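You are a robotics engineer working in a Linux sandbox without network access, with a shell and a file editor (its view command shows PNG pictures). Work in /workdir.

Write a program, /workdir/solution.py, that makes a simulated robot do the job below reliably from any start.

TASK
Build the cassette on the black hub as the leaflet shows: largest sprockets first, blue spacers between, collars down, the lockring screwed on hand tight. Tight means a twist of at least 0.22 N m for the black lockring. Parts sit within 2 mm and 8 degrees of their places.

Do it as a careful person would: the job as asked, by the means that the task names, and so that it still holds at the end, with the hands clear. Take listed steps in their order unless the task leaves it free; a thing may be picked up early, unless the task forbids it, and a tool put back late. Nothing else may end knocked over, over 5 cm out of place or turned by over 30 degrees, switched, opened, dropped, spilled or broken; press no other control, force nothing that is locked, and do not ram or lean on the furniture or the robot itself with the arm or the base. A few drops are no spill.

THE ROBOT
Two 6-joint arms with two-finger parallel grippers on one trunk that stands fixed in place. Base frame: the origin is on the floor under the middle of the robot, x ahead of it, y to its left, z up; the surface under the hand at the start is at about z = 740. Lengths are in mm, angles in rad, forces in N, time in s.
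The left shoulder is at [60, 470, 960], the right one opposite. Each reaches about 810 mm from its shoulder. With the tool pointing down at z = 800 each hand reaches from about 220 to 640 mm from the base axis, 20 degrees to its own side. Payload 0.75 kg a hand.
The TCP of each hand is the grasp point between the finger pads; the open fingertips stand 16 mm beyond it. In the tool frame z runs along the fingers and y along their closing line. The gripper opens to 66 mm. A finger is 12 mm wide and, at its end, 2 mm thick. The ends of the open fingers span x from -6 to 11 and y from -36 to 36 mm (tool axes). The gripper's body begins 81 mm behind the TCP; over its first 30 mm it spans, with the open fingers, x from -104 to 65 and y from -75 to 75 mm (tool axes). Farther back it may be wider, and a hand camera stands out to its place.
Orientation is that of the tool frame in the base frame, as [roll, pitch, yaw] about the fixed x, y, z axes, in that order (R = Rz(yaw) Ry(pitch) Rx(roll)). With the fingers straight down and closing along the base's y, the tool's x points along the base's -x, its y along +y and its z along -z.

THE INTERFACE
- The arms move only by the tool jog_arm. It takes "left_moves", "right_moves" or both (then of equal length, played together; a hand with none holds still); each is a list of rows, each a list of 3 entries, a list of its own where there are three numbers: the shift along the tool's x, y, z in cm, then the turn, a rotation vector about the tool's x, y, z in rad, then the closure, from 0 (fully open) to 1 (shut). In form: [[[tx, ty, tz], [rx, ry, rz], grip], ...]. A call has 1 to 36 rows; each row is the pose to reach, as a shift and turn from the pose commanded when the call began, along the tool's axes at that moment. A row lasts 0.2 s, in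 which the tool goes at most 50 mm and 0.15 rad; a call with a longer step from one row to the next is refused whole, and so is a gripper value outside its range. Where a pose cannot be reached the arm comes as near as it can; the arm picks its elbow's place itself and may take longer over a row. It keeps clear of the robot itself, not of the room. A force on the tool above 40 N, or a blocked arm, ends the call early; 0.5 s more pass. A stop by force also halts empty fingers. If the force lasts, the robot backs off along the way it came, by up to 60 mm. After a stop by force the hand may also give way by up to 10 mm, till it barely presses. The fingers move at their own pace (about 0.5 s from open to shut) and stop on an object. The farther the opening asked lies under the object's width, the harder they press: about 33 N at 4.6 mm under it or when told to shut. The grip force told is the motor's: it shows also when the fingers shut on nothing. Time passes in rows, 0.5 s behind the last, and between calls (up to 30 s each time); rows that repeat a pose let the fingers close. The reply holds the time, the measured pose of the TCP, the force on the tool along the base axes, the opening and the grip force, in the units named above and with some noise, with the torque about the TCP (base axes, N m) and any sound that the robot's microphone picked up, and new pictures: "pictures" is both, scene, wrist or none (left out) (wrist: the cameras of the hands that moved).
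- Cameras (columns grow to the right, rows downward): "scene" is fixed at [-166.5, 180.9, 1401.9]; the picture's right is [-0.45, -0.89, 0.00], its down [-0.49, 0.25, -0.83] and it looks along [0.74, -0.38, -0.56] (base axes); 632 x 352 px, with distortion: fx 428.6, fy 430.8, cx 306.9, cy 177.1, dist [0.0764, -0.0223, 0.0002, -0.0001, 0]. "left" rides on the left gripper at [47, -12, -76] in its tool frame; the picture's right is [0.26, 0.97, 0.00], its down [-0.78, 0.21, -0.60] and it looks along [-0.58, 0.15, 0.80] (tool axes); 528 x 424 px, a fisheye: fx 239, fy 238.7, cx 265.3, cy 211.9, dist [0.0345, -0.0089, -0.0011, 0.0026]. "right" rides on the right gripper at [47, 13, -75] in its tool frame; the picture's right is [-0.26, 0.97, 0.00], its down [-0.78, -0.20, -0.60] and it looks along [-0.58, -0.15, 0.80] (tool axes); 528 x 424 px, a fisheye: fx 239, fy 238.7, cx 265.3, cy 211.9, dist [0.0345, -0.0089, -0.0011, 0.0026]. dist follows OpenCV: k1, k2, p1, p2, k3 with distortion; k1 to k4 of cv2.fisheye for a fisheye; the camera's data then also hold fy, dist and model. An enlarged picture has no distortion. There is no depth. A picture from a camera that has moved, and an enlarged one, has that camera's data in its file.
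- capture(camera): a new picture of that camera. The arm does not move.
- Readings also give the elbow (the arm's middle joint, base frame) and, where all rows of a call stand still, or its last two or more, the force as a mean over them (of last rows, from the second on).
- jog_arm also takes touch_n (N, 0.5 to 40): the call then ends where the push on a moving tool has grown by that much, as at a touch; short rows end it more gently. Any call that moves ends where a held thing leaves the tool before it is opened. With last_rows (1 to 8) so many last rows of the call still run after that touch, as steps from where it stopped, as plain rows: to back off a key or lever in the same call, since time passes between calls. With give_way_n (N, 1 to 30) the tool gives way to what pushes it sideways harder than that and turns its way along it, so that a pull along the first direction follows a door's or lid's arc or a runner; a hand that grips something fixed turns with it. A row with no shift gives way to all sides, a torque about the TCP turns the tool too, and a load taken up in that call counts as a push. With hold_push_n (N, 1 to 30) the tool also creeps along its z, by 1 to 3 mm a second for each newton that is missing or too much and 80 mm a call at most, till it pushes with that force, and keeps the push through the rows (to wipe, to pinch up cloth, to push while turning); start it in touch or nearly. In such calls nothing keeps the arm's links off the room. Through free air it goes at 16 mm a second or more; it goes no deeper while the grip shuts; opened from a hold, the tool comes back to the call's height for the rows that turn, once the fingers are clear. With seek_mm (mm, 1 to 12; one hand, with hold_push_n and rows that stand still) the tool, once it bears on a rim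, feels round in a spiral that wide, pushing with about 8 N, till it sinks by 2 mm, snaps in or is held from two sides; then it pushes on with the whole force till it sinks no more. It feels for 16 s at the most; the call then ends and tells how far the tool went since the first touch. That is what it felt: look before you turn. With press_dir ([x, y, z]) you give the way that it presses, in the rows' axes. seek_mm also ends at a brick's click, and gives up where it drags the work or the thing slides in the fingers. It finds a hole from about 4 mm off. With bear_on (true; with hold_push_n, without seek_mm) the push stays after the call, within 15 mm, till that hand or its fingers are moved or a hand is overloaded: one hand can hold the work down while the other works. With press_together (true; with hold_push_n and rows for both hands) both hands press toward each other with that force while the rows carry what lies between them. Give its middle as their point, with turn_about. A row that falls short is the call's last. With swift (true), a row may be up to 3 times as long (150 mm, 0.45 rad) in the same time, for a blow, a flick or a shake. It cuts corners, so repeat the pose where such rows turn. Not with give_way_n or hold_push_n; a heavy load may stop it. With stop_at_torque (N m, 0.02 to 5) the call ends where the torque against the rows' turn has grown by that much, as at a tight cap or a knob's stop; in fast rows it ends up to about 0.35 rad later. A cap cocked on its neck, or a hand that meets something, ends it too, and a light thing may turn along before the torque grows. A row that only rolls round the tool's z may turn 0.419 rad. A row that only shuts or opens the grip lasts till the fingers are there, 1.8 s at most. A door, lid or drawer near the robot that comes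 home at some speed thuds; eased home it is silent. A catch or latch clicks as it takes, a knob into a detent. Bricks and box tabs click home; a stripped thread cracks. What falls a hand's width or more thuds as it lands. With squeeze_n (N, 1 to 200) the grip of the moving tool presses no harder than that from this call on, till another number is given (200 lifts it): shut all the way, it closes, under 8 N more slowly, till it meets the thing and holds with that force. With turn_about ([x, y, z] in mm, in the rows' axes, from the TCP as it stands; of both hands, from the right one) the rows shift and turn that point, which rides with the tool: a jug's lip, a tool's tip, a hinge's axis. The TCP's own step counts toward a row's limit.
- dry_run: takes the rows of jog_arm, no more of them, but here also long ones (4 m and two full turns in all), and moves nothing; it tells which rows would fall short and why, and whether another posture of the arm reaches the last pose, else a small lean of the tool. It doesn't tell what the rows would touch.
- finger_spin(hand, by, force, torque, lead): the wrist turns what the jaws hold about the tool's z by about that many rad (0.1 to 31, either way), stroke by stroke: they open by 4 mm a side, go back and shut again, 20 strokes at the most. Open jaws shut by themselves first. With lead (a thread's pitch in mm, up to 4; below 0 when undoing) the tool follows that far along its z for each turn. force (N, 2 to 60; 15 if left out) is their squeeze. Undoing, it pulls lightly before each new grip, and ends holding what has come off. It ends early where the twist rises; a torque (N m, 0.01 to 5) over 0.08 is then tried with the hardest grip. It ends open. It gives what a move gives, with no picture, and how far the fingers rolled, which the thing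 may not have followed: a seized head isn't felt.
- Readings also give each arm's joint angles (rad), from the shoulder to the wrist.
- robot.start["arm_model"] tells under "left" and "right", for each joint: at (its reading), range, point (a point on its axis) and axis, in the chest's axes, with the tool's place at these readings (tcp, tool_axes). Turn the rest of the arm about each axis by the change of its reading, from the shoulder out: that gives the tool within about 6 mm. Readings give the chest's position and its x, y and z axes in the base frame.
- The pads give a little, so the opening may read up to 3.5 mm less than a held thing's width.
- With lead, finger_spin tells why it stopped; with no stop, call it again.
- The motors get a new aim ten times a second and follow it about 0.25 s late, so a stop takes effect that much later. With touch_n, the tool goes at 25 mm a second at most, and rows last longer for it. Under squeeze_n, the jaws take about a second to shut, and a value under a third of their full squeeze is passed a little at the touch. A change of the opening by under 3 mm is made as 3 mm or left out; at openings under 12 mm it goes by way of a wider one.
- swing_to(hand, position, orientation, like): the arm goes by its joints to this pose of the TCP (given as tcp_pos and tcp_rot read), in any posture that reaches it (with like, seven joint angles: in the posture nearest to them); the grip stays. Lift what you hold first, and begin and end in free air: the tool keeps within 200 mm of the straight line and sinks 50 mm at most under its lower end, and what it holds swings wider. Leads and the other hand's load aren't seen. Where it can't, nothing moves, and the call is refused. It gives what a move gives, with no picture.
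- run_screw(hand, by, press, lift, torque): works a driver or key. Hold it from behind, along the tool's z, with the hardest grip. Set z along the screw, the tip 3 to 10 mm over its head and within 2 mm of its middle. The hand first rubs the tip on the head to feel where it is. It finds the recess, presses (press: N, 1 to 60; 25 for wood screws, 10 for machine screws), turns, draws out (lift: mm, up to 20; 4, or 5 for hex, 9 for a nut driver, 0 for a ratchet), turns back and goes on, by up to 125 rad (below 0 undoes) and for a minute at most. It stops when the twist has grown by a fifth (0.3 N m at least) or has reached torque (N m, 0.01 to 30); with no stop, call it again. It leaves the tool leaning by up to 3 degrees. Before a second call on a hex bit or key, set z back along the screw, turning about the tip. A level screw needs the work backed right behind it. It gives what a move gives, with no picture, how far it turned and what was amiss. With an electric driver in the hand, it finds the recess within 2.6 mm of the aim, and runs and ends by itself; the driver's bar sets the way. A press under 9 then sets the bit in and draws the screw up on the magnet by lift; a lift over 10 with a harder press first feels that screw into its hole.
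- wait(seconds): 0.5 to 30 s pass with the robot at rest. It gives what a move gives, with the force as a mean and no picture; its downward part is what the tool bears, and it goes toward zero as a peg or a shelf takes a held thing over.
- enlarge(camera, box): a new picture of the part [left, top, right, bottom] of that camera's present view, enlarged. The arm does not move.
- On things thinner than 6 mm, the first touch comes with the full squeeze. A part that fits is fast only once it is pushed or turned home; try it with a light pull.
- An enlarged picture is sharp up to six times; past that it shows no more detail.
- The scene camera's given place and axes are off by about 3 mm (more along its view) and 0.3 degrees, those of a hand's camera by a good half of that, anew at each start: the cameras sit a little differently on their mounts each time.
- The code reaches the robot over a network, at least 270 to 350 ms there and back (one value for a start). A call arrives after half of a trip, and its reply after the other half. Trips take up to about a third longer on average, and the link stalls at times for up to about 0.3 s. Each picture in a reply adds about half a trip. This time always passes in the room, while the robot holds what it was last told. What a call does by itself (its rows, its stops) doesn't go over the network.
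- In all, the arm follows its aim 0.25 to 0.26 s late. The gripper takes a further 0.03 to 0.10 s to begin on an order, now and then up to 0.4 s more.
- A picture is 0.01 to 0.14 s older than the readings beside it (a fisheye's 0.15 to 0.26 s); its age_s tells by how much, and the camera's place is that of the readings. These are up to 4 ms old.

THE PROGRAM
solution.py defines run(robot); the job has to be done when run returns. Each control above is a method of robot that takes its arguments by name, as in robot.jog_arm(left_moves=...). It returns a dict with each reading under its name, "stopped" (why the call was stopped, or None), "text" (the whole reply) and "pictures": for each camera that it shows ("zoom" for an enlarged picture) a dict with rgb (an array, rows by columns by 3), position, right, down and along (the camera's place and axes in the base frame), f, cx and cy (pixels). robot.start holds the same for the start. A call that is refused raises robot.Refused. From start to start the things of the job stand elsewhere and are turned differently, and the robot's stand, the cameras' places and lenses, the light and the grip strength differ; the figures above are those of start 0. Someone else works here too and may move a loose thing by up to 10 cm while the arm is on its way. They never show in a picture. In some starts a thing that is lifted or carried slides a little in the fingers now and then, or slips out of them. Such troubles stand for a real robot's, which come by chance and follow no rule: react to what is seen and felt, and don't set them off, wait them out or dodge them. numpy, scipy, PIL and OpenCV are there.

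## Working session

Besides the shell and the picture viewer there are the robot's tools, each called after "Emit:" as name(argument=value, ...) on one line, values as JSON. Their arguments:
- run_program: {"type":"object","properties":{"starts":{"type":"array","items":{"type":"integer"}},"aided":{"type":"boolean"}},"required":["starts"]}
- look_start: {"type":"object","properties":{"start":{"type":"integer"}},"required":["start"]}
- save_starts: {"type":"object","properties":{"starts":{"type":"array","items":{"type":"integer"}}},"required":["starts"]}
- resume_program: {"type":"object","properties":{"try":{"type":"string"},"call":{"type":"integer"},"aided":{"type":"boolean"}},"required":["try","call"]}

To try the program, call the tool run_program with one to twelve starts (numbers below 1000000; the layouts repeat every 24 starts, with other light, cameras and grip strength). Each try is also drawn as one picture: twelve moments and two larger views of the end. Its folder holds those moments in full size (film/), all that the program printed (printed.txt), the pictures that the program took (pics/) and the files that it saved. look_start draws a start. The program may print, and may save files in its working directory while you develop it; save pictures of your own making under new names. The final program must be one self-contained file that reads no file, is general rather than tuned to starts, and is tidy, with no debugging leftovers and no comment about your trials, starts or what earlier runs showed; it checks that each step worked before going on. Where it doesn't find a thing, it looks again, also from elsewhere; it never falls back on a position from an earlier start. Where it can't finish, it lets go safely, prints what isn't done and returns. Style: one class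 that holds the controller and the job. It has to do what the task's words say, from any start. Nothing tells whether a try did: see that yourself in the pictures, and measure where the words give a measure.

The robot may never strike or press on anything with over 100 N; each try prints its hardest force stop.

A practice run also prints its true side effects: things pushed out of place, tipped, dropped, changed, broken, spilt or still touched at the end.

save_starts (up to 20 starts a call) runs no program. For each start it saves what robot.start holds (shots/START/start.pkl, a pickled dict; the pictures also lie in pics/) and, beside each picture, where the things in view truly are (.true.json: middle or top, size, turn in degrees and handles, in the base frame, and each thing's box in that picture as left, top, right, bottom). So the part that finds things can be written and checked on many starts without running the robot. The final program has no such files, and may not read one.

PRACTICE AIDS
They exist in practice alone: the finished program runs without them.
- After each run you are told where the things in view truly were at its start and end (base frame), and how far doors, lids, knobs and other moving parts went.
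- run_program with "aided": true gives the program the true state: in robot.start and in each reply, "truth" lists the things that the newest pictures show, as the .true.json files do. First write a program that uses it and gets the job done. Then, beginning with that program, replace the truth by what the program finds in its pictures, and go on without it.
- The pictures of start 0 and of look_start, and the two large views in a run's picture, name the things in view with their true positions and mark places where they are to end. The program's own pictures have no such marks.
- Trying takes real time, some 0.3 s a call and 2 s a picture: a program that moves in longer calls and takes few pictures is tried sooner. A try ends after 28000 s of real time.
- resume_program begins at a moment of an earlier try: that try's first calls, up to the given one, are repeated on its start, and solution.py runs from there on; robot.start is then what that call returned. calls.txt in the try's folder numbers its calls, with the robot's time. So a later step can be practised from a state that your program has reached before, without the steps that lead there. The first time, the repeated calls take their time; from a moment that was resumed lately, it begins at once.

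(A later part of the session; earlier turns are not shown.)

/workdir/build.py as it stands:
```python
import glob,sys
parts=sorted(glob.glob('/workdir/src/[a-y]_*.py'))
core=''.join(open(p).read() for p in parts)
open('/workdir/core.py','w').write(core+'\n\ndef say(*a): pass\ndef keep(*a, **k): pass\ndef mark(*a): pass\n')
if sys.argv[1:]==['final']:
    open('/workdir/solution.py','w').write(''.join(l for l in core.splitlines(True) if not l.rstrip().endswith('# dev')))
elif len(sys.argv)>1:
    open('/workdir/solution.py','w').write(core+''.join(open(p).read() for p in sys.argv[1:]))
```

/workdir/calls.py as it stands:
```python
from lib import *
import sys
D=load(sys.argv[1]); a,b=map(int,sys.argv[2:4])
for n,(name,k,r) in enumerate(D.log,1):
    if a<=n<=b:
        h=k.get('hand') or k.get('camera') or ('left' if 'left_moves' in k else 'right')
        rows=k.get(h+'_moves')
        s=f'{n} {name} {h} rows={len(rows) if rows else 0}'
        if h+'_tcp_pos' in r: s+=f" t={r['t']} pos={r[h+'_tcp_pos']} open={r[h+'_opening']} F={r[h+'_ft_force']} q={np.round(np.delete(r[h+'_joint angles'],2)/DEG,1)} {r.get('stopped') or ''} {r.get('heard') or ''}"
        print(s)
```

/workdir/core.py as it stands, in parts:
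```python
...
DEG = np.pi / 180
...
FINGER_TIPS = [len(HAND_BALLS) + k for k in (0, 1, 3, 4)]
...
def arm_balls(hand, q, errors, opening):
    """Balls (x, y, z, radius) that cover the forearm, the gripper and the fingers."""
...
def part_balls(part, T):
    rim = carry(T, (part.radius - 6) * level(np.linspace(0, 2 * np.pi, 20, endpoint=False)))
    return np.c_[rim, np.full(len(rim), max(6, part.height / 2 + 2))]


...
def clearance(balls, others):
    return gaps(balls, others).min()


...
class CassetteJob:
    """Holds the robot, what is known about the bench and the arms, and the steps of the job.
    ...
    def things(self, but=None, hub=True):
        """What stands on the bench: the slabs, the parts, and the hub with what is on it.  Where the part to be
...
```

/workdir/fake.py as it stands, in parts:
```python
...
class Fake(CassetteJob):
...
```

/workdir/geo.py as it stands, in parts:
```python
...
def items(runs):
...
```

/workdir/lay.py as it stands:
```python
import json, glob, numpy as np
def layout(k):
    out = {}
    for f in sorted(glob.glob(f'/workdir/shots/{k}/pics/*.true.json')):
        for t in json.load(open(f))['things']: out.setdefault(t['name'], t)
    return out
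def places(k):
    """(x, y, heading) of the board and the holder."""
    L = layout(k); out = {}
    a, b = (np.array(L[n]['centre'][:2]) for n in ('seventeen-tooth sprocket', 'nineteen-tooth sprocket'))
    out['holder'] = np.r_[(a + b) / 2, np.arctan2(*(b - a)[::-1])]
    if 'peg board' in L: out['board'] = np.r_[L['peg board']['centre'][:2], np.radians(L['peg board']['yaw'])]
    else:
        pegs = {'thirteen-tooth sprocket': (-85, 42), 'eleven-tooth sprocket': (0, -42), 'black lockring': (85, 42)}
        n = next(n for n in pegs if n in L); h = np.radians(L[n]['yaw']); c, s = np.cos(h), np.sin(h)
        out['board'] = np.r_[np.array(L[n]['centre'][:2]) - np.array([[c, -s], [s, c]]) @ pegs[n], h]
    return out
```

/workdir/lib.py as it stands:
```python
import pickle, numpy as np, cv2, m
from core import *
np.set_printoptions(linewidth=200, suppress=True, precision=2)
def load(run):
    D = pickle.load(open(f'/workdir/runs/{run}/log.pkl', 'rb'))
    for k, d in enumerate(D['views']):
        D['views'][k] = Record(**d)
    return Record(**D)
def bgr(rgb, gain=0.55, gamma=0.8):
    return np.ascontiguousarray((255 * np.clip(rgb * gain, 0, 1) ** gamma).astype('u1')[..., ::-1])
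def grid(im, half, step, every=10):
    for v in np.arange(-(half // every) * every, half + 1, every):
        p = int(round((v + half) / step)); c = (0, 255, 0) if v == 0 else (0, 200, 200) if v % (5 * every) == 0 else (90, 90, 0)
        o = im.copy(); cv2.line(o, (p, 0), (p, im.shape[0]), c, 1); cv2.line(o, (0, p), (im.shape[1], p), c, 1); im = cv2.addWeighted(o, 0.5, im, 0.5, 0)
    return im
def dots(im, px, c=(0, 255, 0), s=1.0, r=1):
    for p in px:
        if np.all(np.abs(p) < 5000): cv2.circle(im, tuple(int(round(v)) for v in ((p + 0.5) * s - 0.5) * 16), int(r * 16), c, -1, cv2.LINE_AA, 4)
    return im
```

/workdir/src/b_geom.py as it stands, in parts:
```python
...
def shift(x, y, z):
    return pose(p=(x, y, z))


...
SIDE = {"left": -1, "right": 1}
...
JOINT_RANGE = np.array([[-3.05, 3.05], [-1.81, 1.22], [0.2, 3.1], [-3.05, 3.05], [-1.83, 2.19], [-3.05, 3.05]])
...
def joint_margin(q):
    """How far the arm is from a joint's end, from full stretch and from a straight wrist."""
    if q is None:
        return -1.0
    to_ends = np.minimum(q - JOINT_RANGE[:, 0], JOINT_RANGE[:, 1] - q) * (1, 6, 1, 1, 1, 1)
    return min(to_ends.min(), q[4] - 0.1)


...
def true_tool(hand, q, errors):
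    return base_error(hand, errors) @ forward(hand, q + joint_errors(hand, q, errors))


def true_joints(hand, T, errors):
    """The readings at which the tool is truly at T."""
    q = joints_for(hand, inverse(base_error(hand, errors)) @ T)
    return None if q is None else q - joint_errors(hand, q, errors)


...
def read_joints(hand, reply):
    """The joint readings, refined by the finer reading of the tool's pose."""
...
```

```bash
cd /workdir && python3 calls.py 047_start119 418 430 | cut -c1-260; python3 calls.py 047_start115 58 74 | cut -c1-240; python3 - <<'EOF'
from lib import *
D=load('047_start119')
for n,(name,k,r) in enumerate(D.log,1):
    if n in (115,127,198,202,426): print(n,{a:b for a,b in r.items() if 'joint' not in a and 'chest' not in a})
EOF
```

```text
418 jog_arm left rows=3 t=948.0 pos=[522.6, -36.3, 898.1] open=9.2 F=[1.7, -2.4, -0.9] q=[  53.8   51.8   79.9 -148.6   46.    71.4]  
419 jog_arm left rows=16 t=952.1 pos=[485.9, -4.8, 897.3] open=9.4 F=[1.0, -1.7, -2.6] q=[  55.5   45.7   94.  -149.3   53.6   74.3]  
420 jog_arm left rows=11 t=955.2 pos=[422.0, 89.9, 921.2] open=9.4 F=[2.4, -2.7, -2.7] q=[  55.5   25.3  123.2 -148.9   53.5   73.9]  
421 jog_arm left rows=24 t=960.8 pos=[352.5, 461.3, 1045.4] open=9.4 F=[0.2, -0.2, -5.0] q=[ 20.  -12.5 110.8 -27.3  86.2  23.1]  
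422 jog_arm left rows=9 t=963.5 pos=[300.8, 419.4, 1078.2] open=9.4 F=[2.9, -1.2, 0.9] q=[ 11.8 -20.9 107.8   0.1  93.7  11.8]  
423 jog_arm right rows=16 t=967.7 pos=[505.1, -147.1, 912.9] open=19.6 F=[8.9, 5.2, 0.6] q=[28.9 29.  81.6 25.6 51.3 40. ]  
424 enlarge right rows=0
425 jog_arm right rows=3 t=969.9 pos=[504.2, -147.9, 898.5] open=65.5 F=[-13.1, -9.4, 6.8] q=[28.9 30.6 81.4 25.7 51.6 39.4]  
426 jog_arm right rows=11 t=972.0 pos=[512.8, -148.1, 900.4] open=65.9 F=[5.4, 2.7, 0.5] q=[29.  31.  80.2 23.5 50.8 28.8] stopped in row 7 (right hand): the force on the tool passed its limit at 50 N (the readings are from after the stop); the commanded pose 
427 swing_to right rows=0 t=973.2 pos=[512.6, -148.4, 900.1] open=65.9 F=[-0.4, -0.5, 0.0] q=[29.  31.  80.2 23.4 50.8 28.9]  
428 jog_arm right rows=3 t=974.6 pos=[512.7, -148.4, 900.2] open=65.9 F=[2.0, 1.3, -0.3] q=[29.  31.  80.2 23.4 50.8 28.9]  
429 jog_arm right rows=11 t=977.8 pos=[507.8, -161.6, 924.8] open=65.9 F=[-2.7, -1.7, -2.4] q=[27.9 27.5 81.1 22.9 53.8 28.9]  
430 jog_arm right rows=3 t=979.3 pos=[507.8, -161.9, 924.9] open=65.9 F=[-0.7, -0.2, -0.7] q=[27.9 27.5 81.  22.8 53.9 29. ]  
58 jog_arm left rows=1 t=156.2 pos=[495.6, -65.7, 905.2] open=10.3 F=[1.1, -1.3, -7.8] q=[ 41.6  54.   73.6 132.4  48.8 -51.9]  
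59 jog_arm left rows=1 t=157.3 pos=[496.1, -65.5, 906.1] open=10.3 F=[-0.6, -0.1, -4.7] q=[ 41.6  54.   73.6 132.4  48.9 -52. ]  
60 jog_arm left rows=1 t=158.4 pos=[496.7, -65.0, 906.5] open=10.3 F=[-3.6, 2.4, -3.9] q=[ 41.5  54.   73.5 132.3  48.9 -51.7]  
61 jog_arm left rows=12 t=161.7 pos=[496.5, -64.3, 895.1] open=10.3 F=[-3.0, 2.1, 3.4] q=[ 41.5  55.   73.5 132.5  49.1 -52.2]  
62 enlarge right rows=0
63 jog_arm left rows=8 t=164.8 pos=[496.7, -64.6, 886.2] open=10.3 F=[-9.5, 7.7, 4.8] q=[ 41.4  56.7  72.4 133.   50.3 -52.7]  
64 jog_arm left rows=8 t=167.2 pos=[497.2, -64.8, 887.0] open=10.3 F=[-12.2, 14.9, 11.2] q=[ 41.3  57.1  72.1 133.3  51.1 -52.8]  
65 jog_arm left rows=3 t=168.7 pos=[497.6, -65.0, 887.2] open=19.3 F=[2.4, -1.6, 0.4] q=[ 41.4  57.1  72.  133.7  51.  -52.7]  
66 jog_arm left rows=15 t=172.1 pos=[481.4, -38.7, 889.0] open=26.6 F=[-7.4, 7.8, 6.1] q=[ 40.   52.5  81.7 133.9  55.5 -55.2] stopped in row 13 (left hand): the force on the tool passed its limit at 40 N (the readings are from after the st
67 swing_to left rows=0 t=173.2 pos=[481.5, -38.7, 888.6] open=25.7 F=[-2.2, 2.0, 3.5] q=[ 40.   52.5  81.6 133.5  55.4 -54.5]  
68 jog_arm left rows=3 t=175.1 pos=[481.7, -39.1, 887.4] open=32.2 F=[1.1, -1.1, 5.0] q=[ 39.9  52.4  81.5 132.9  54.8 -53.5]  
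69 jog_arm left rows=11 t=176.9 pos=[476.7, -35.8, 889.0] open=30.1 F=[-5.5, 4.9, 1.5] q=[ 39.9  51.2  83.4 132.6  54.9 -53.6] stopped in row 5 (left hand): the force on the tool passed its limit at 40 N (the readings are from after the sto
70 swing_to left rows=0 t=178.0 pos=[477.0, -36.1, 889.1] open=30.1 F=[3.6, -2.2, -1.9] q=[ 39.9  51.2  83.2 132.4  54.8 -53.6]  
71 jog_arm left rows=24 t=183.8 pos=[320.2, 365.4, 1066.5] open=25.9 F=[8.5, -2.2, 3.0] q=[ 14.3 -14.7 105.2  10.7  90.5   6.7]  
72 jog_arm left rows=6 t=185.9 pos=[301.2, 419.4, 1078.3] open=25.9 F=[1.6, -0.1, -2.5] q=[ 11.7 -20.9 107.7   0.2  93.7  11.8]  
73 jog_arm right rows=16 t=190.1 pos=[504.6, -146.5, 942.4] open=66.1 F=[-0.5, 1.5, -1.7] q=[29.2 25.  83.1 25.5 49.8 35.9]  
74 enlarge right rows=0
115 {'stopped': 'stopped in row 16 (left hand): the arm was blocked; the commanded pose is now the measured one', 't': 279.9, 'left_tcp_pos': [520.3, -37.8, 925.3], 'left_tcp_rot': [1.583, 0.091, 1.004], 'left_ft_force': [2.0, -2.4, -1.3], 'left_moment': [-0.08, -0.18, 0.08], 'left_opening': 0.7, 'left_gripper_force': 32.8, 'left_elbow': [215.0, 258.0, 1116.9], 'right_tcp_pos': [300.7, -420.2, 1079.7], 'right_tcp_rot': [-3.14, -0.001, -3.14], 'right_ft_force': [0.5, 0.3, 1.2], 'right_moment': [0.01, -0.01, 0.0], 'right_opening': 52.4, 'right_gripper_force': 0.0, 'right_elbow': [8.0, -481.1, 1261.1], 'stops so far': 1, 'stopped in row 16 (left hand)': 'the arm was blocked; the commanded pose is now the measured one'}
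127 {'stopped': 'stopped in row 1 (left hand): the arm was blocked; the commanded pose is now the measured one', 't': 300.9, 'left_tcp_pos': [520.2, -36.7, 904.0], 'left_tcp_rot': [1.567, 0.082, 1.013], 'left_ft_force': [0.4, 1.1, -0.7], 'left_moment': [-0.07, -0.19, 0.04], 'left_opening': 0.7, 'left_gripper_force': 33.2, 'left_elbow': [219.1, 250.9, 1102.0], 'right_tcp_pos': [514.4, -137.2, 963.9], 'right_tcp_rot': [3.11, -0.241, 1.871], 'right_ft_force': [10.3, 6.2, 4.4], 'right_moment': [-0.09, 0.26, 0.04], 'right_opening': 52.4, 'right_gripper_force': 0.0, 'right_elbow': [267.1, -342.0, 1145.2], 'stops so far': 2, 'stopped in row 1 (left hand)': 'the arm was blocked; the commanded pose is now the measured one'}
198 {'stopped': 'stopped in row 17 (left hand): the arm was blocked; the commanded pose is now the measured one', 't': 450.6, 'left_tcp_pos': [522.1, -37.3, 925.9], 'left_tcp_rot': [1.581, 0.092, 1.007], 'left_ft_force': [2.2, -4.4, -2.3], 'left_moment': [-0.06, -0.16, 0.03], 'left_opening': 0.5, 'left_gripper_force': 33.0, 'left_elbow': [215.1, 258.2, 1117.0], 'right_tcp_pos': [302.4, -419.9, 1078.2], 'right_tcp_rot': [-3.13, -0.01, -3.138], 'right_ft_force': [0.6, -0.6, 1.0], 'right_moment': [-0.02, 0.01, 0.01], 'right_opening': 52.4, 'right_gripper_force': 0.1, 'right_elbow': [11.9, -480.0, 1262.0], 'stops so far': 3, 'stopped in row 17 (left hand)': 'the arm was blocked; the commanded pose is now the measured one'}
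202 {'stopped': 'stopped in row 7 (left hand): the arm was blocked; the commanded pose is now the measured one', 't': 459.4, 'left_tcp_pos': [522.2, -36.8, 915.0], 'left_tcp_rot': [1.578, 0.091, 1.009], 'left_ft_force': [-0.7, 2.0, 0.6], 'left_moment': [-0.09, -0.17, 0.04], 'left_opening': 0.5, 'left_gripper_force': 32.5, 'left_elbow': [216.9, 255.1, 1110.2], 'right_tcp_pos': [302.2, -419.9, 1077.9], 'right_tcp_rot': [-3.13, -0.012, -3.138], 'right_ft_force': [-0.1, 0.2, 0.4], 'right_moment': [-0.01, 0.0, -0.02], 'right_opening': 52.4, 'right_gripper_force': 0.0, 'right_elbow': [11.9, -480.0, 1262.0], 'stops so far': 4, 'stopped in row 7 (left hand)': 'the arm was blocked; the commanded pose is now the measured one'}
426 {'stopped': 'stopped in row 7 (right hand): the force on the tool passed its limit at 50 N (the readings are from after the stop); the commanded pose is now the measured one', 't': 972.0, 'left_tcp_pos': [300.9, 419.5, 1078.4], 'left_tcp_rot': [-3.142, -0.007, -3.14], 'left_ft_force': [1.3, 0.8, 0.5], 'left_moment': [-0.09, 0.0, -0.02], 'left_opening': 9.4, 'left_gripper_force': 0.1, 'left_elbow': [9.0, 481.0, 1261.0], 'right_tcp_pos': [512.8, -148.1, 900.4], 'right_tcp_rot': [2.672, 0.051, 2.922], 'right_ft_force': [5.4, 2.7, 0.5], 'right_moment': [-0.1, -0.01, 0.04], 'right_opening': 65.9, 'right_gripper_force': 0.0, 'right_elbow': [240.2, -370.0, 1187.1], 'stops so far': '13, the hardest at 50 N', 'stopped in row 7 (right hand)': 'the force on the tool passed its limit at 50 N (the readings are from after the stop); the commanded pose is now the measured one'}
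```

```bash
cd /workdir && ls runs/047_start115/film runs/047_start115/pics | head -40; python3 show.py 440 plain 047_start115:50-75; cat lib.py | head -40
```

```text
runs/047_start115/film:
00_0s.png
01_46s.png
02_88s.png
03_128s.png
04_186s.png
05_261s.png
06_372s.png
07_517s.png
08_712s.png
09_836s.png
10_978s.png
11_1132s.png

runs/047_start115/pics:
000_left.json
000_left.png
000_right.json
000_right.png
000_scene.json
000_scene.png
006_right.json
006_right.png
009_right.json
009_right.png
013_right.json
013_right.png
017_right.json
017_right.png
021_right.json
021_right.png
024_right.json
024_right.png
030_left.json
030_left.png
033_left.json
033_left.png
037_left.json
037_left.png
041_left.json
4
import pickle, numpy as np, cv2, m
from core import *
np.set_printoptions(linewidth=200, suppress=True, precision=2)
def load(run):
    D = pickle.load(open(f'/workdir/runs/{run}/log.pkl', 'rb'))
    for k, d in enumerate(D['views']):
        D['views'][k] = Record(**d)
    return Record(**D)
def bgr(rgb, gain=0.55, gamma=0.8):
    return np.ascontiguousarray((255 * np.clip(rgb * gain, 0, 1) ** gamma).astype('u1')[..., ::-1])
def grid(im, half, step, every=10):
    for v in np.arange(-(half // every) * every, half + 1, every):
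        p = int(round((v + half) / step)); c = (0, 255, 0) if v == 0 else (0, 200, 200) if v % (5 * every) == 0 else (90, 90, 0)
        o = im.copy(); cv2.line(o, (p, 0), (p, im.shape[0]), c, 1); cv2.line(o, (0, p), (im.shape[1], p), c, 1); im = cv2.addWeighted(o, 0.5, im, 0.5, 0)
    return im
def dots(im, px, c=(0, 255, 0), s=1.0, r=1):
    for p in px:
        if np.all(np.abs(p) < 5000): cv2.circle(im, tuple(int(round(v)) for v in ((p + 0.5) * s - 0.5) * 16), int(r * 16), c, -1, cv2.LINE_AA, 4)
    return im
```

View /workdir/runs/047_start115/film.png

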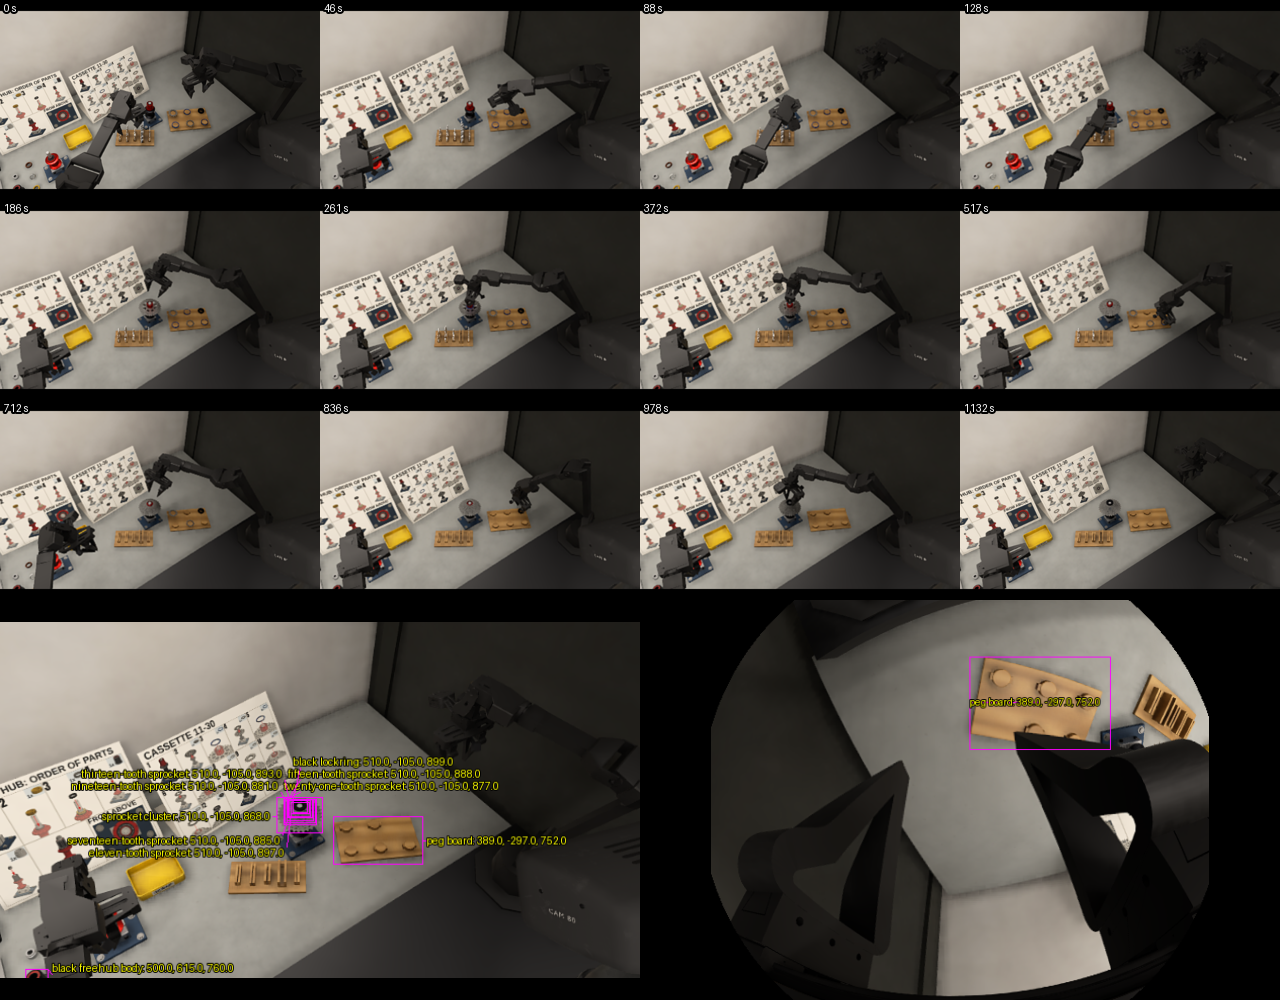

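```bash
cd /workdir && cat > t_c115.py <<'EOF'
from lib import *
import pickle,glob,sys
run=sys.argv[1]; D=load(run); st=pickle.load(open(f'runs/{run}/state_{sys.argv[2]}.pkl','rb'))
j=CassetteJob.__new__(CassetteJob); vars(j).update(st)
for n,(name,k,r) in enumerate(D.log,1):
    if int(sys.argv[3])<=n<=int(sys.argv[4]) and 'left_tcp_pos' in r:
        q=read_joints('left',r); B=arm_balls('left',q,j.errors['left'],r['left_opening'])
        out=[]
        for p in j.parts[1:]:
            if p.slab=='holder':
                pb=part_balls(p,p.pose); d=cdist(B[:,:3],pb[:,:3])-pb[:,3]-B[:,3:]
                out.append((p.name[:2],round(d.min(),1),int(d.min(1).argmin())))
        T=true_tool('left',q,j.errors['left'])
        print(n,T[:3,3],'y',T[:3,1],'z',T[:3,2],r['left_opening'],r['left_gripper_force'],r['left_moment'],out)
EOF
python3 t_c115.py 047_start115 74 60 70; ls runs/047_start115/state*
```

```text
60 [499.21 -62.65 905.58] y [-0. -0. -1.] z [ 0.26 -0.97  0.  ] 10.3 28.8 [0.1, 0.06, 0.08] [('21', np.float64(15.0), 4), ('19', np.float64(60.7), 5), ('17', np.float64(52.3), 9), ('15', np.float64(17.8), 4)]
61 [498.78 -61.67 894.22] y [-0.01  0.01 -1.  ] z [ 0.26 -0.97 -0.01] 10.3 28.7 [0.36, 0.05, 0.12] [('21', np.float64(9.6), 4), ('19', np.float64(51.9), 5), ('17', np.float64(43.2), 9), ('15', np.float64(7.9), 4)]
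63 [499.2  -62.38 885.36] y [-0.01 -0.   -1.  ] z [ 0.25 -0.97  0.  ] 10.3 29.2 [0.62, 0.19, 0.17] [('21', np.float64(8.1), 4), ('19', np.float64(43.7), 5), ('17', np.float64(32.8), 9), ('15', np.float64(-0.2), 4)]
64 [499.67 -62.49 886.16] y [-0.   -0.02 -1.  ] z [ 0.25 -0.97  0.02] 10.3 29.1 [1.76, 0.66, 0.04] [('21', np.float64(8.6), 4), ('19', np.float64(43.7), 5), ('17', np.float64(31.2), 9), ('15', np.float64(-0.1), 4)]
65 [500.11 -62.77 886.36] y [-0.01 -0.02 -1.  ] z [ 0.26 -0.97  0.02] 19.3 2.8 [0.77, 0.41, -0.02] [('21', np.float64(9.2), 4), ('19', np.float64(43.9), 5), ('17', np.float64(31.2), 9), ('15', np.float64(-0.1), 4)]
66 [483.74 -36.47 888.53] y [-0.02 -0.02 -1.  ] z [ 0.24 -0.97  0.01] 26.6 11.1 [2.27, 0.86, -0.01] [('21', np.float64(-5.0), 4), ('19', np.float64(49.1), 16), ('17', np.float64(36.4), 4), ('15', np.float64(-0.1), 4)]
67 [483.8  -36.48 888.06] y [-0.03 -0.02 -1.  ] z [ 0.24 -0.97  0.01] 25.7 9.7 [1.95, 0.66, -0.06] [('21', np.float64(-5.1), 4), ('19', np.float64(49.2), 16), ('17', np.float64(36.3), 4), ('15', np.float64(-0.1), 4)]
68 [484.22 -36.68 886.85] y [-0.04 -0.01 -1.  ] z [ 0.24 -0.97 -0.  ] 32.2 18.7 [3.54, 1.16, -0.07] [('21', np.float64(-5.2), 4), ('19', np.float64(47.4), 16), ('17', np.float64(36.1), 4), ('15', np.float64(-0.2), 4)]
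69 [478.97 -33.46 888.51] y [-0.04  0.   -1.  ] z [ 0.23 -0.97 -0.01] 30.1 0.0 [-0.24, -0.05, -0.11] [('21', np.float64(-5.1), 4), ('19', np.float64(47.4), 16), ('17', np.float64(36.6), 4), ('15', np.float64(2.7), 4)]
70 [479.42 -33.81 888.62] y [-0.04  0.   -1.  ] z [ 0.23 -0.97 -0.01] 30.1 0.1 [0.33, 0.05, 0.11] [('21', np.float64(-5.2), 4), ('19', np.float64(47.6), 16), ('17', np.float64(36.4), 4), ('15', np.float64(2.8), 4)]
runs/047_start115/state_118.pkl
runs/047_start115/state_135.pkl
runs/047_start115/state_150.pkl
runs/047_start115/state_168.pkl
runs/047_start115/state_179.pkl
runs/047_start115/state_208.pkl
runs/047_start115/state_224.pkl
runs/047_start115/state_240.pkl
runs/047_start115/state_260.pkl
runs/047_start115/state_280.pkl
runs/047_start115/state_299.pkl
runs/047_start115/state_314.pkl
runs/047_start115/state_330.pkl
runs/047_start115/state_344.pkl
runs/047_start115/state_359.pkl
runs/047_start115/state_36.pkl
runs/047_start115/state_372.pkl
runs/047_start115/state_386.pkl
runs/047_start115/state_401.pkl
runs/047_start115/state_52.pkl
runs/047_start115/state_554.pkl
runs/047_start115/state_74.pkl
runs/047_start115/state_91.pkl
```

```bash
cd /workdir && cat > t_scan.py <<'EOF'
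from lib import *
import pickle,glob,sys,re
for d in sorted(glob.glob('runs/'+sys.argv[1]+'*')):
    run=d[5:]; D=load(run)
    states=sorted(int(re.findall(r'state_(\d+)',f)[0]) for f in glob.glob(d+'/state_*.pkl'))
    out=[]; cur=None
    for n,(name,k,r) in enumerate(D.log,1):
        if n<=states[0] or 'left_tcp_pos' not in r: continue
        nxt=next((s for s in states if s>=n),states[-1])
        if cur!=nxt:
            cur=nxt; j=CassetteJob.__new__(CassetteJob); vars(j).update(pickle.load(open(f'{d}/state_{cur}.pkl','rb')))
        for h in SIDE:
            if h+'_moves' not in k: continue
            q=read_joints(h,r); B=arm_balls(h,q,j.errors[h],r[h+'_opening'])
            for p in j.parts:
                if p.state=='home':
                    pb=part_balls(p,p.pose); dd=cdist(B[:,:3],pb[:,:3])-pb[:,3]-B[:,3:]
                    if dd.min()<3: out.append(f'{n}{h[0]}:{p.name[:5]}:{dd.min():.0f}(b{dd.min(1).argmin()})')
    print(run,' '.join(out)[:400])
EOF
python3 t_scan.py 046; python3 t_scan.py 047
```

```text
046_start100 64l:15-to:0(b0) 65l:15-to:-6(b0) 66l:15-to:-6(b0) 67l:15-to:2(b0) 142l:17-to:2(b4) 213l:17-to:2(b4)
046_start101 69l:15-to:-7(b4)
046_start102 73l:15-to:1(b0) 74l:15-to:-2(b0) 75l:15-to:-2(b0) 76l:15-to:-5(b0)
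046_start103 
046_start104 
046_start105 
046_start106 
046_start107 
046_start108 147l:19-to:-3(b4)
046_start109 
046_start110 
046_start111 
047_start112 67l:19-to:-4(b0) 138l:19-to:-1(b0)
047_start113 
047_start114 
047_start115 63l:15-to:-0(b4) 64l:15-to:-0(b4) 65l:15-to:-0(b4) 66l:21-to:-5(b4) 66l:15-to:-0(b4) 68l:21-to:-5(b4) 68l:15-to:-0(b4) 69l:21-to:-5(b4) 69l:15-to:3(b4) 146l:15-to:-1(b4) 220l:15-to:1(b4) 295l:15-to:1(b4)
047_start116 
047_start117 
047_start118 65l:21-to:2(b9) 66l:21-to:0(b9) 67l:21-to:0(b9) 67l:19-to:1(b16) 68l:15-to:-11(b4) 349l:15-to:-2(b4)
047_start119 
047_start120 67l:19-to:-0(b4) 68l:19-to:-2(b4) 69l:21-to:-1(b10) 69l:19-to:-2(b4) 70l:21-to:-1(b10) 70l:19-to:-2(b4) 71l:21-to:2(b8) 71l:15-to:-10(b4)
047_start121 73l:15-to:-4(b4) 359r:11-to:3(b11) 360r:11-to:-6(b11)
047_start122 69l:19-to:1(b0) 70l:19-to:-1(b0) 71l:19-to:-1(b0)
047_start123 
```

```bash
cd /workdir && python3 build.py && cat > t_head.py <<'EOF'
from fake import *
for k in range(24):
    j=Fake(k); line=[]
    for i in (0,2,4,6):
        part=j.parts[i]
        others=j.things(part,hub=False)
        res=[]
        for level_ in ([-8,-20,-33.5] if i==0 else [part.release]):
            best=[]
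            for g in part.grasps:
                if g.kind!='face' or g.worth<1: continue
                low=j.hub@shift(0,0,level_+part.height/2)@g.T
                qs=[true_joints('left',low@shift(0,0,-b),j.errors['left']) for b in (0,15,30,72-part.grip)]
                mg=min(joint_margin(q) for q in qs)
                if mg<0.15: continue
                mg=min(mg,JOINT_RANGE[1,1]-qs[0][1])
                room=min(clearance(np.delete(arm_balls('left',q,j.errors['left'],15),FINGER_TIPS,0),others) for q in qs)
                best.append((room,mg,np.arctan2(-low[1,2],-low[0,2])/DEG))
            b=max(best); res.append(f'{b[0]:4.0f}@{b[2]:.0f}/{b[1]:.2f}')
            if k==0 and i==0 and level_==-8: print([(round(a),round(m,2),round(r)) for r,m,a in best])
        line.append(' '.join(res)); part.state='fitted'; part.pose=j.hub
    print(k,' | '.join(line))
EOF
python3 t_head.py
```

```text
[(90, np.float64(0.11), 21), (90, np.float64(0.11), 28), (95, np.float64(0.17), 30), (95, np.float64(0.17), 27), (100, np.float64(0.22), 23), (100, np.float64(0.22), 23), (105, np.float64(0.26), 17), (105, np.float64(0.26), 17), (110, np.float64(0.29), 11), (110, np.float64(0.29), 11), (115, np.float64(0.31), 5), (115, np.float64(0.31), 5), (120, np.float64(0.2), 1), (120, np.float64(0.2), 1), (135, np.float64(0.16), -9), (135, np.float64(0.16), -9), (140, np.float64(0.31), -7), (140, np.float64(0.31), -7), (145, np.float64(0.29), -4), (145, np.float64(0.29), -4), (150, np.float64(0.26), 3), (150, np.float64(0.26), 3), (155, np.float64(0.23), 11), (155, np.float64(0.23), 11), (160, np.float64(0.18), 19), (160, np.float64(0.18), 19), (165, np.float64(0.12), 29), (165, np.float64(0.12), 29), (170, np.float64(0.04), 38), (170, np.float64(0.04), 38)]
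0   38@170/0.04   25@95/0.14   21@95/0.11 |   36@170/0.03 |   47@160/0.17 |   49@160/0.17
1   41@170/0.04   36@165/0.09   29@165/0.06 |   37@165/0.11 |   52@155/0.21 |   54@155/0.22
2   45@165/0.12   36@165/0.09   30@160/0.12 |   41@165/0.11 |   53@155/0.21 |   55@155/0.22
3   66@145/0.29   58@145/0.26   48@145/0.23 |   61@145/0.28 |   62@135/0.16 |   63@135/0.16
4   20@90/0.11   12@90/0.08    7@90/0.05 |   16@90/0.09 |   35@170/0.03 |   51@90/0.09
5   40@170/0.04   30@165/0.09   17@165/0.06 |   39@90/0.09 |   51@155/0.21 |   52@155/0.22
6   34@90/0.11   27@90/0.08   15@90/0.05 |   31@90/0.09 |   38@165/0.11 |   59@90/0.09
7   61@150/0.26   54@150/0.24   45@150/0.20 |   58@150/0.25 |   62@140/0.30 |   63@140/0.30
8   58@155/0.23   51@150/0.24   48@150/0.20 |   54@155/0.21 |   62@140/0.30 |   63@140/0.30
9   52@150/0.26   41@150/0.24   30@150/0.20 |   46@150/0.25 |   56@140/0.30 |   58@140/0.30
10   64@150/0.26   57@150/0.24   48@150/0.20 |   60@150/0.25 |   62@140/0.30 |   63@140/0.30
11   58@155/0.23   51@155/0.20   48@150/0.20 |   54@155/0.21 |   62@140/0.30 |   63@140/0.30
12   51@155/0.23   41@160/0.15   34@160/0.12 |   46@155/0.21 |   62@150/0.25 |   63@150/0.25
13   56@155/0.23   49@155/0.20   40@155/0.17 |   54@155/0.21 |   62@145/0.28 |   63@145/0.28
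14   54@155/0.23   44@155/0.20   36@160/0.12 |   53@155/0.21 |   62@150/0.25 |   63@150/0.25
15   65@150/0.26   58@150/0.24   48@150/0.20 |   61@150/0.25 |   62@140/0.30 |   63@140/0.30
16   47@90/0.11   38@90/0.08   27@165/0.06 |   43@90/0.09 |   56@150/0.25 |   58@150/0.25
17   49@160/0.18   39@160/0.15   29@155/0.17 |   43@160/0.17 |   55@150/0.25 |   57@150/0.25
18   66@145/0.29   58@145/0.26   48@145/0.23 |   61@140/0.30 |   62@135/0.16 |   63@135/0.16
19   25@170/0.04   13@165/0.09   12@165/0.06 |   24@170/0.03 |   47@160/0.17 |   49@160/0.17
20   56@150/0.26   49@155/0.20   42@155/0.17 |   52@155/0.21 |   62@140/0.30 |   63@140/0.30
21   54@155/0.23   49@155/0.20   44@155/0.17 |   51@155/0.21 |   62@150/0.25 |   63@150/0.25
22   41@170/0.04   34@165/0.09   29@165/0.06 |   36@170/0.03 |   53@155/0.21 |   54@155/0.22
23   58@155/0.23   51@155/0.20   44@155/0.17 |   54@155/0.21 |   62@145/0.28 |   63@145/0.28
```

```bash
cd /workdir && python3 show.py 580 047_start115:190-212 && grep -h "^slab" runs/0[2-4]*/dev.txt | head -20; grep -l "^slab" runs/0[2-4]*/dev.txt
```

```text
5
slab board [-5.9   4.02  0.02]
slab board [-2.75  0.16  0.02]
slab board [-0.55  1.27  0.  ]
slab holder [ 0.87 -8.62  0.02]
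slab holder [-6.87 21.29  0.03]
slab board [-0.17 -0.47 -0.  ]
slab holder [-6.82 17.8   0.08]
slab board [-0.27  0.79  0.  ]
slab holder [-3.22 10.83 -0.04]
slab board [-97.87 430.08   0.14]
runs/031_start3/dev.txt
runs/031_start9/dev.txt
runs/033_start12/dev.txt
runs/033_start7/dev.txt
runs/035_start24/dev.txt
runs/035_start41/dev.txt
runs/035_start43/dev.txt
runs/037_start12/dev.txt
runs/046_start108/dev.txt
runs/047_start122/dev.txt
```

View /workdir/v/m.png

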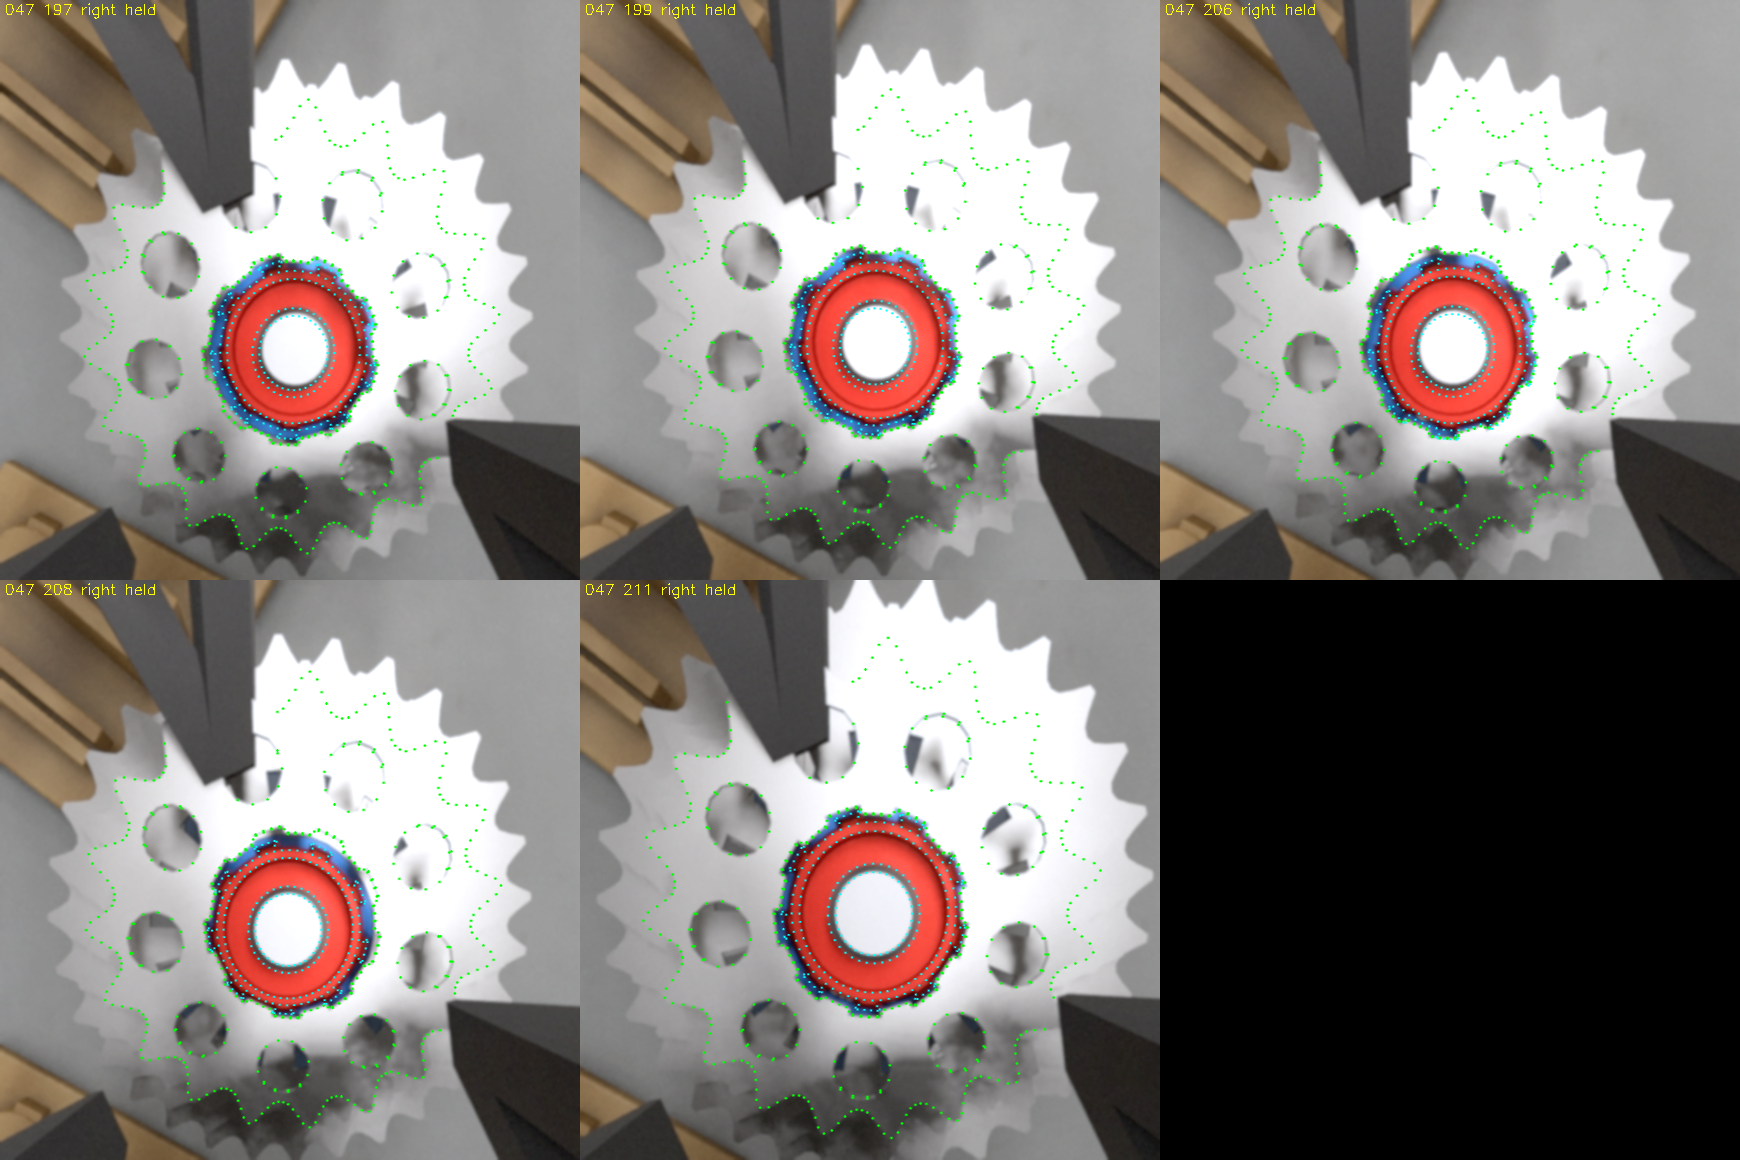

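```bash
cd /workdir && grep -n -B8 -A8 "^slab" runs/046_start108/dev.txt | cut -c1-160; python3 calls.py 046_start108 138 150 | cut -c1-200; for r in 035_start24 035_start41 035_start43; do echo $r; grep -B4 -A6 "^slab" runs/$r/dev.txt | cut -c1-160; done
```

```text
80-  held [ 0.21 -0.23 -0.34] [-0.09 -0.23  0.  ] 0.56 hub [-0.01  1.11 -0.5 ] 0.75
81-       off [-0.12 -0.04 -6.91] [-0.07 -0.79  0.02]
82-  lowered -15.91 [ -0.25  -0.18 -11.68] [11.7, 10.8, 0.9]
83-  seat [ 0.87 -0.18  2.  ] [-0.54 -1.69  0.  ] 0.32 hub [ 0.3   1.35 -0.27] 0.73
84-## done second spacer call 175 t 394.7 real 399
85-  grasp left face True 0.0 1.0 0.79 0.35 40.79
86-  close [-4.96  2.95 -6.03] [-0.34 -0.36 46.24] 0.07
87-  close [ 5.35 -2.21 -1.82] [   0.83   -0.34 -145.7 ] 0.06
88:slab holder [-3.22 10.83 -0.04]
89-  grasp left face True 0.0 1.0 0.68 0.36 40.64
90-  close [ 0.7  -2.31 -0.71] [ 0.07 -2.41  2.4 ] 0.59
91-  take left face True 0.0 1.0 0.74 0.36
92-    settled 1 0.58 -1.59
93-  gripped 0.7 26.5 [0.08 0.19 1.69] [-0.9, 2.6, -0.8]
94-    wide 0.63
95-  held [ 1.1  -1.48 -1.13] [-0.02  0.08 -0.17] 0.63 hub [ 0.24 -0.48 -0.5 ] 0.78
96-       off [-0.21 -1.79 11.95] [ 0.22  0.26 -0.3 ]
138 jog_arm left rows=1 t=319.3 pos=[493.1, -61.2, 897.5] open=1.1 F=[-3.3, 3.8, 2.8] q=[ 46.   50.7  81.6 155.1  43.5 -76.4]  
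139 jog_arm left rows=1 t=320.4 pos=[494.3, -60.6, 896.9] open=1.1 F=[1.8, -0.7, -0.2] q=[ 46.   50.7  81.6 155.6  43.3 -76.5]  
140 jog_arm left rows=1 t=321.4 pos=[493.2, -61.1, 896.9] open=1.1 F=[1.9, -3.6, 0.6] q=[ 46.   50.7  81.7 155.3  43.6 -76.6]  
141 jog_arm left rows=1 t=322.5 pos=[492.9, -61.0, 896.4] open=1.1 F=[1.7, -1.3, -0.5] q=[ 46.   50.7  81.7 155.2  43.6 -76.3]  
142 jog_arm left rows=1 t=323.6 pos=[493.7, -60.4, 895.3] open=1.1 F=[-0.7, 0.0, -3.0] q=[ 46.   50.7  81.7 155.4  43.1 -76.3]  
143 jog_arm left rows=12 t=326.9 pos=[492.7, -60.0, 887.0] open=1.1 F=[0.1, -1.5, 2.5] q=[ 46.   51.5  81.7 155.6  43.6 -76.6]  
144 enlarge right rows=0
145 jog_arm left rows=3 t=328.8 pos=[492.7, -60.0, 886.8] open=1.1 F=[-3.3, 2.1, 4.1] q=[ 46.   51.6  81.7 155.5  43.6 -76.6]  
146 jog_arm left rows=3 t=330.3 pos=[491.8, -59.5, 884.9] open=8.3 F=[4.7, -5.9, -2.2] q=[ 46.   51.6  82.  155.5  43.9 -76.8]  
147 jog_arm left rows=15 t=334.2 pos=[471.6, -21.9, 896.7] open=8.3 F=[3.5, -5.3, 2.1] q=[ 44.5  45.3  94.5 156.2  51.4 -79.1]  
148 jog_arm left rows=24 t=340.0 pos=[325.6, 248.0, 1054.2] open=8.3 F=[8.4, -4.2, 1.3] q=[ 19.4  -5.1 104.9  37.7  83.4 -10.6]  
149 jog_arm left rows=11 t=343.0 pos=[300.1, 420.6, 1076.9] open=8.3 F=[2.8, -1.3, 0.3] q=[ 11.5 -21.1 108.1   0.1  93.6  11.5]  
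150 jog_arm right rows=15 t=347.1 pos=[497.1, -146.2, 936.7] open=52.5 F=[1.0, 1.4, -0.7] q=[30.2 23.3 87.3 25.1 45.3 49.1]  
035_start24
## done first spacer call 107 t 245.7 real 439
  grasp left face True 0.0 1.0 0.78 0.31
  close [ -0.69 -11.38   9.53] [ 1.19 -0.49 29.93] 0.08
  close [12.55 -0.41 -6.96] [-0.32  0.16 94.92] 0.09
slab holder [-6.87 21.29  0.03]
  grasp left face True 0.0 1.0 0.85 0.31
  close [-1.18 -2.07 -0.97] [-0.21 -1.51  2.93] 0.59
  take left face True 0.0 1.0 0.88 0.31
    settled 3 0.44 0.31
  gripped 1.2 23.1 [-0.04  0.04 -0.39] [-2.1, 3.6, 0.0]
    wide 0.68
035_start41
## done 15-tooth sprocket call 612 t 1222.1 real 1619
  grasp right rim True 0.0 1.0 0.74 0.8
  close [ 4.44  2.57 -7.49] [-0.01 -0.04 25.62] 0.1
  close [  4.83   3.74 -10.47] [  0.06   0.04 130.33] 0.12
slab board [-0.17 -0.47 -0.  ]
  grasp right rim True 0.0 1.0 0.76 0.8
  close [  4.21   3.46 -11.61] [ -0.05   0.03 131.95] 0.1
  close [  3.92   3.76 -10.35] [  0.06   0.02 130.5 ] 0.11
TROUBLE the 13-tooth sprocket is not in its place
  spot [ 406.56 -146.43  745.  ] [ 428.05 -139.37  774.31] [0.54 0.27 0.8 ] 0.33
  confirm [ 435.02 -136.19  754.95] [0.52 0.24 0.82] 0.73
035_start43
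## done first spacer call 134 t 295.7 real 533
  grasp left face True 0.0 1.0 0.69 0.29
  close [ 18.45  -1.3  -12.21] [  -0.2     0.35 -104.33] 0.1
  close [ 15.12  -2.32 -10.5 ] [-0.76 -0.06 16.15] 0.07
slab holder [-6.82 17.8   0.08]
  grasp left face True 0.0 1.0 0.78 0.29
  close [ 0.48 -2.11 -3.22] [ -2.58  -1.41 123.06] 0.59
  take left face True 0.0 1.0 0.49 0.34
    settled 2 0.43 -0.28
  gripped 0.7 33.6 [ 0.14 -0.91  0.59] [-1.8, 0.4, 0.3]
    wide 0.64
```

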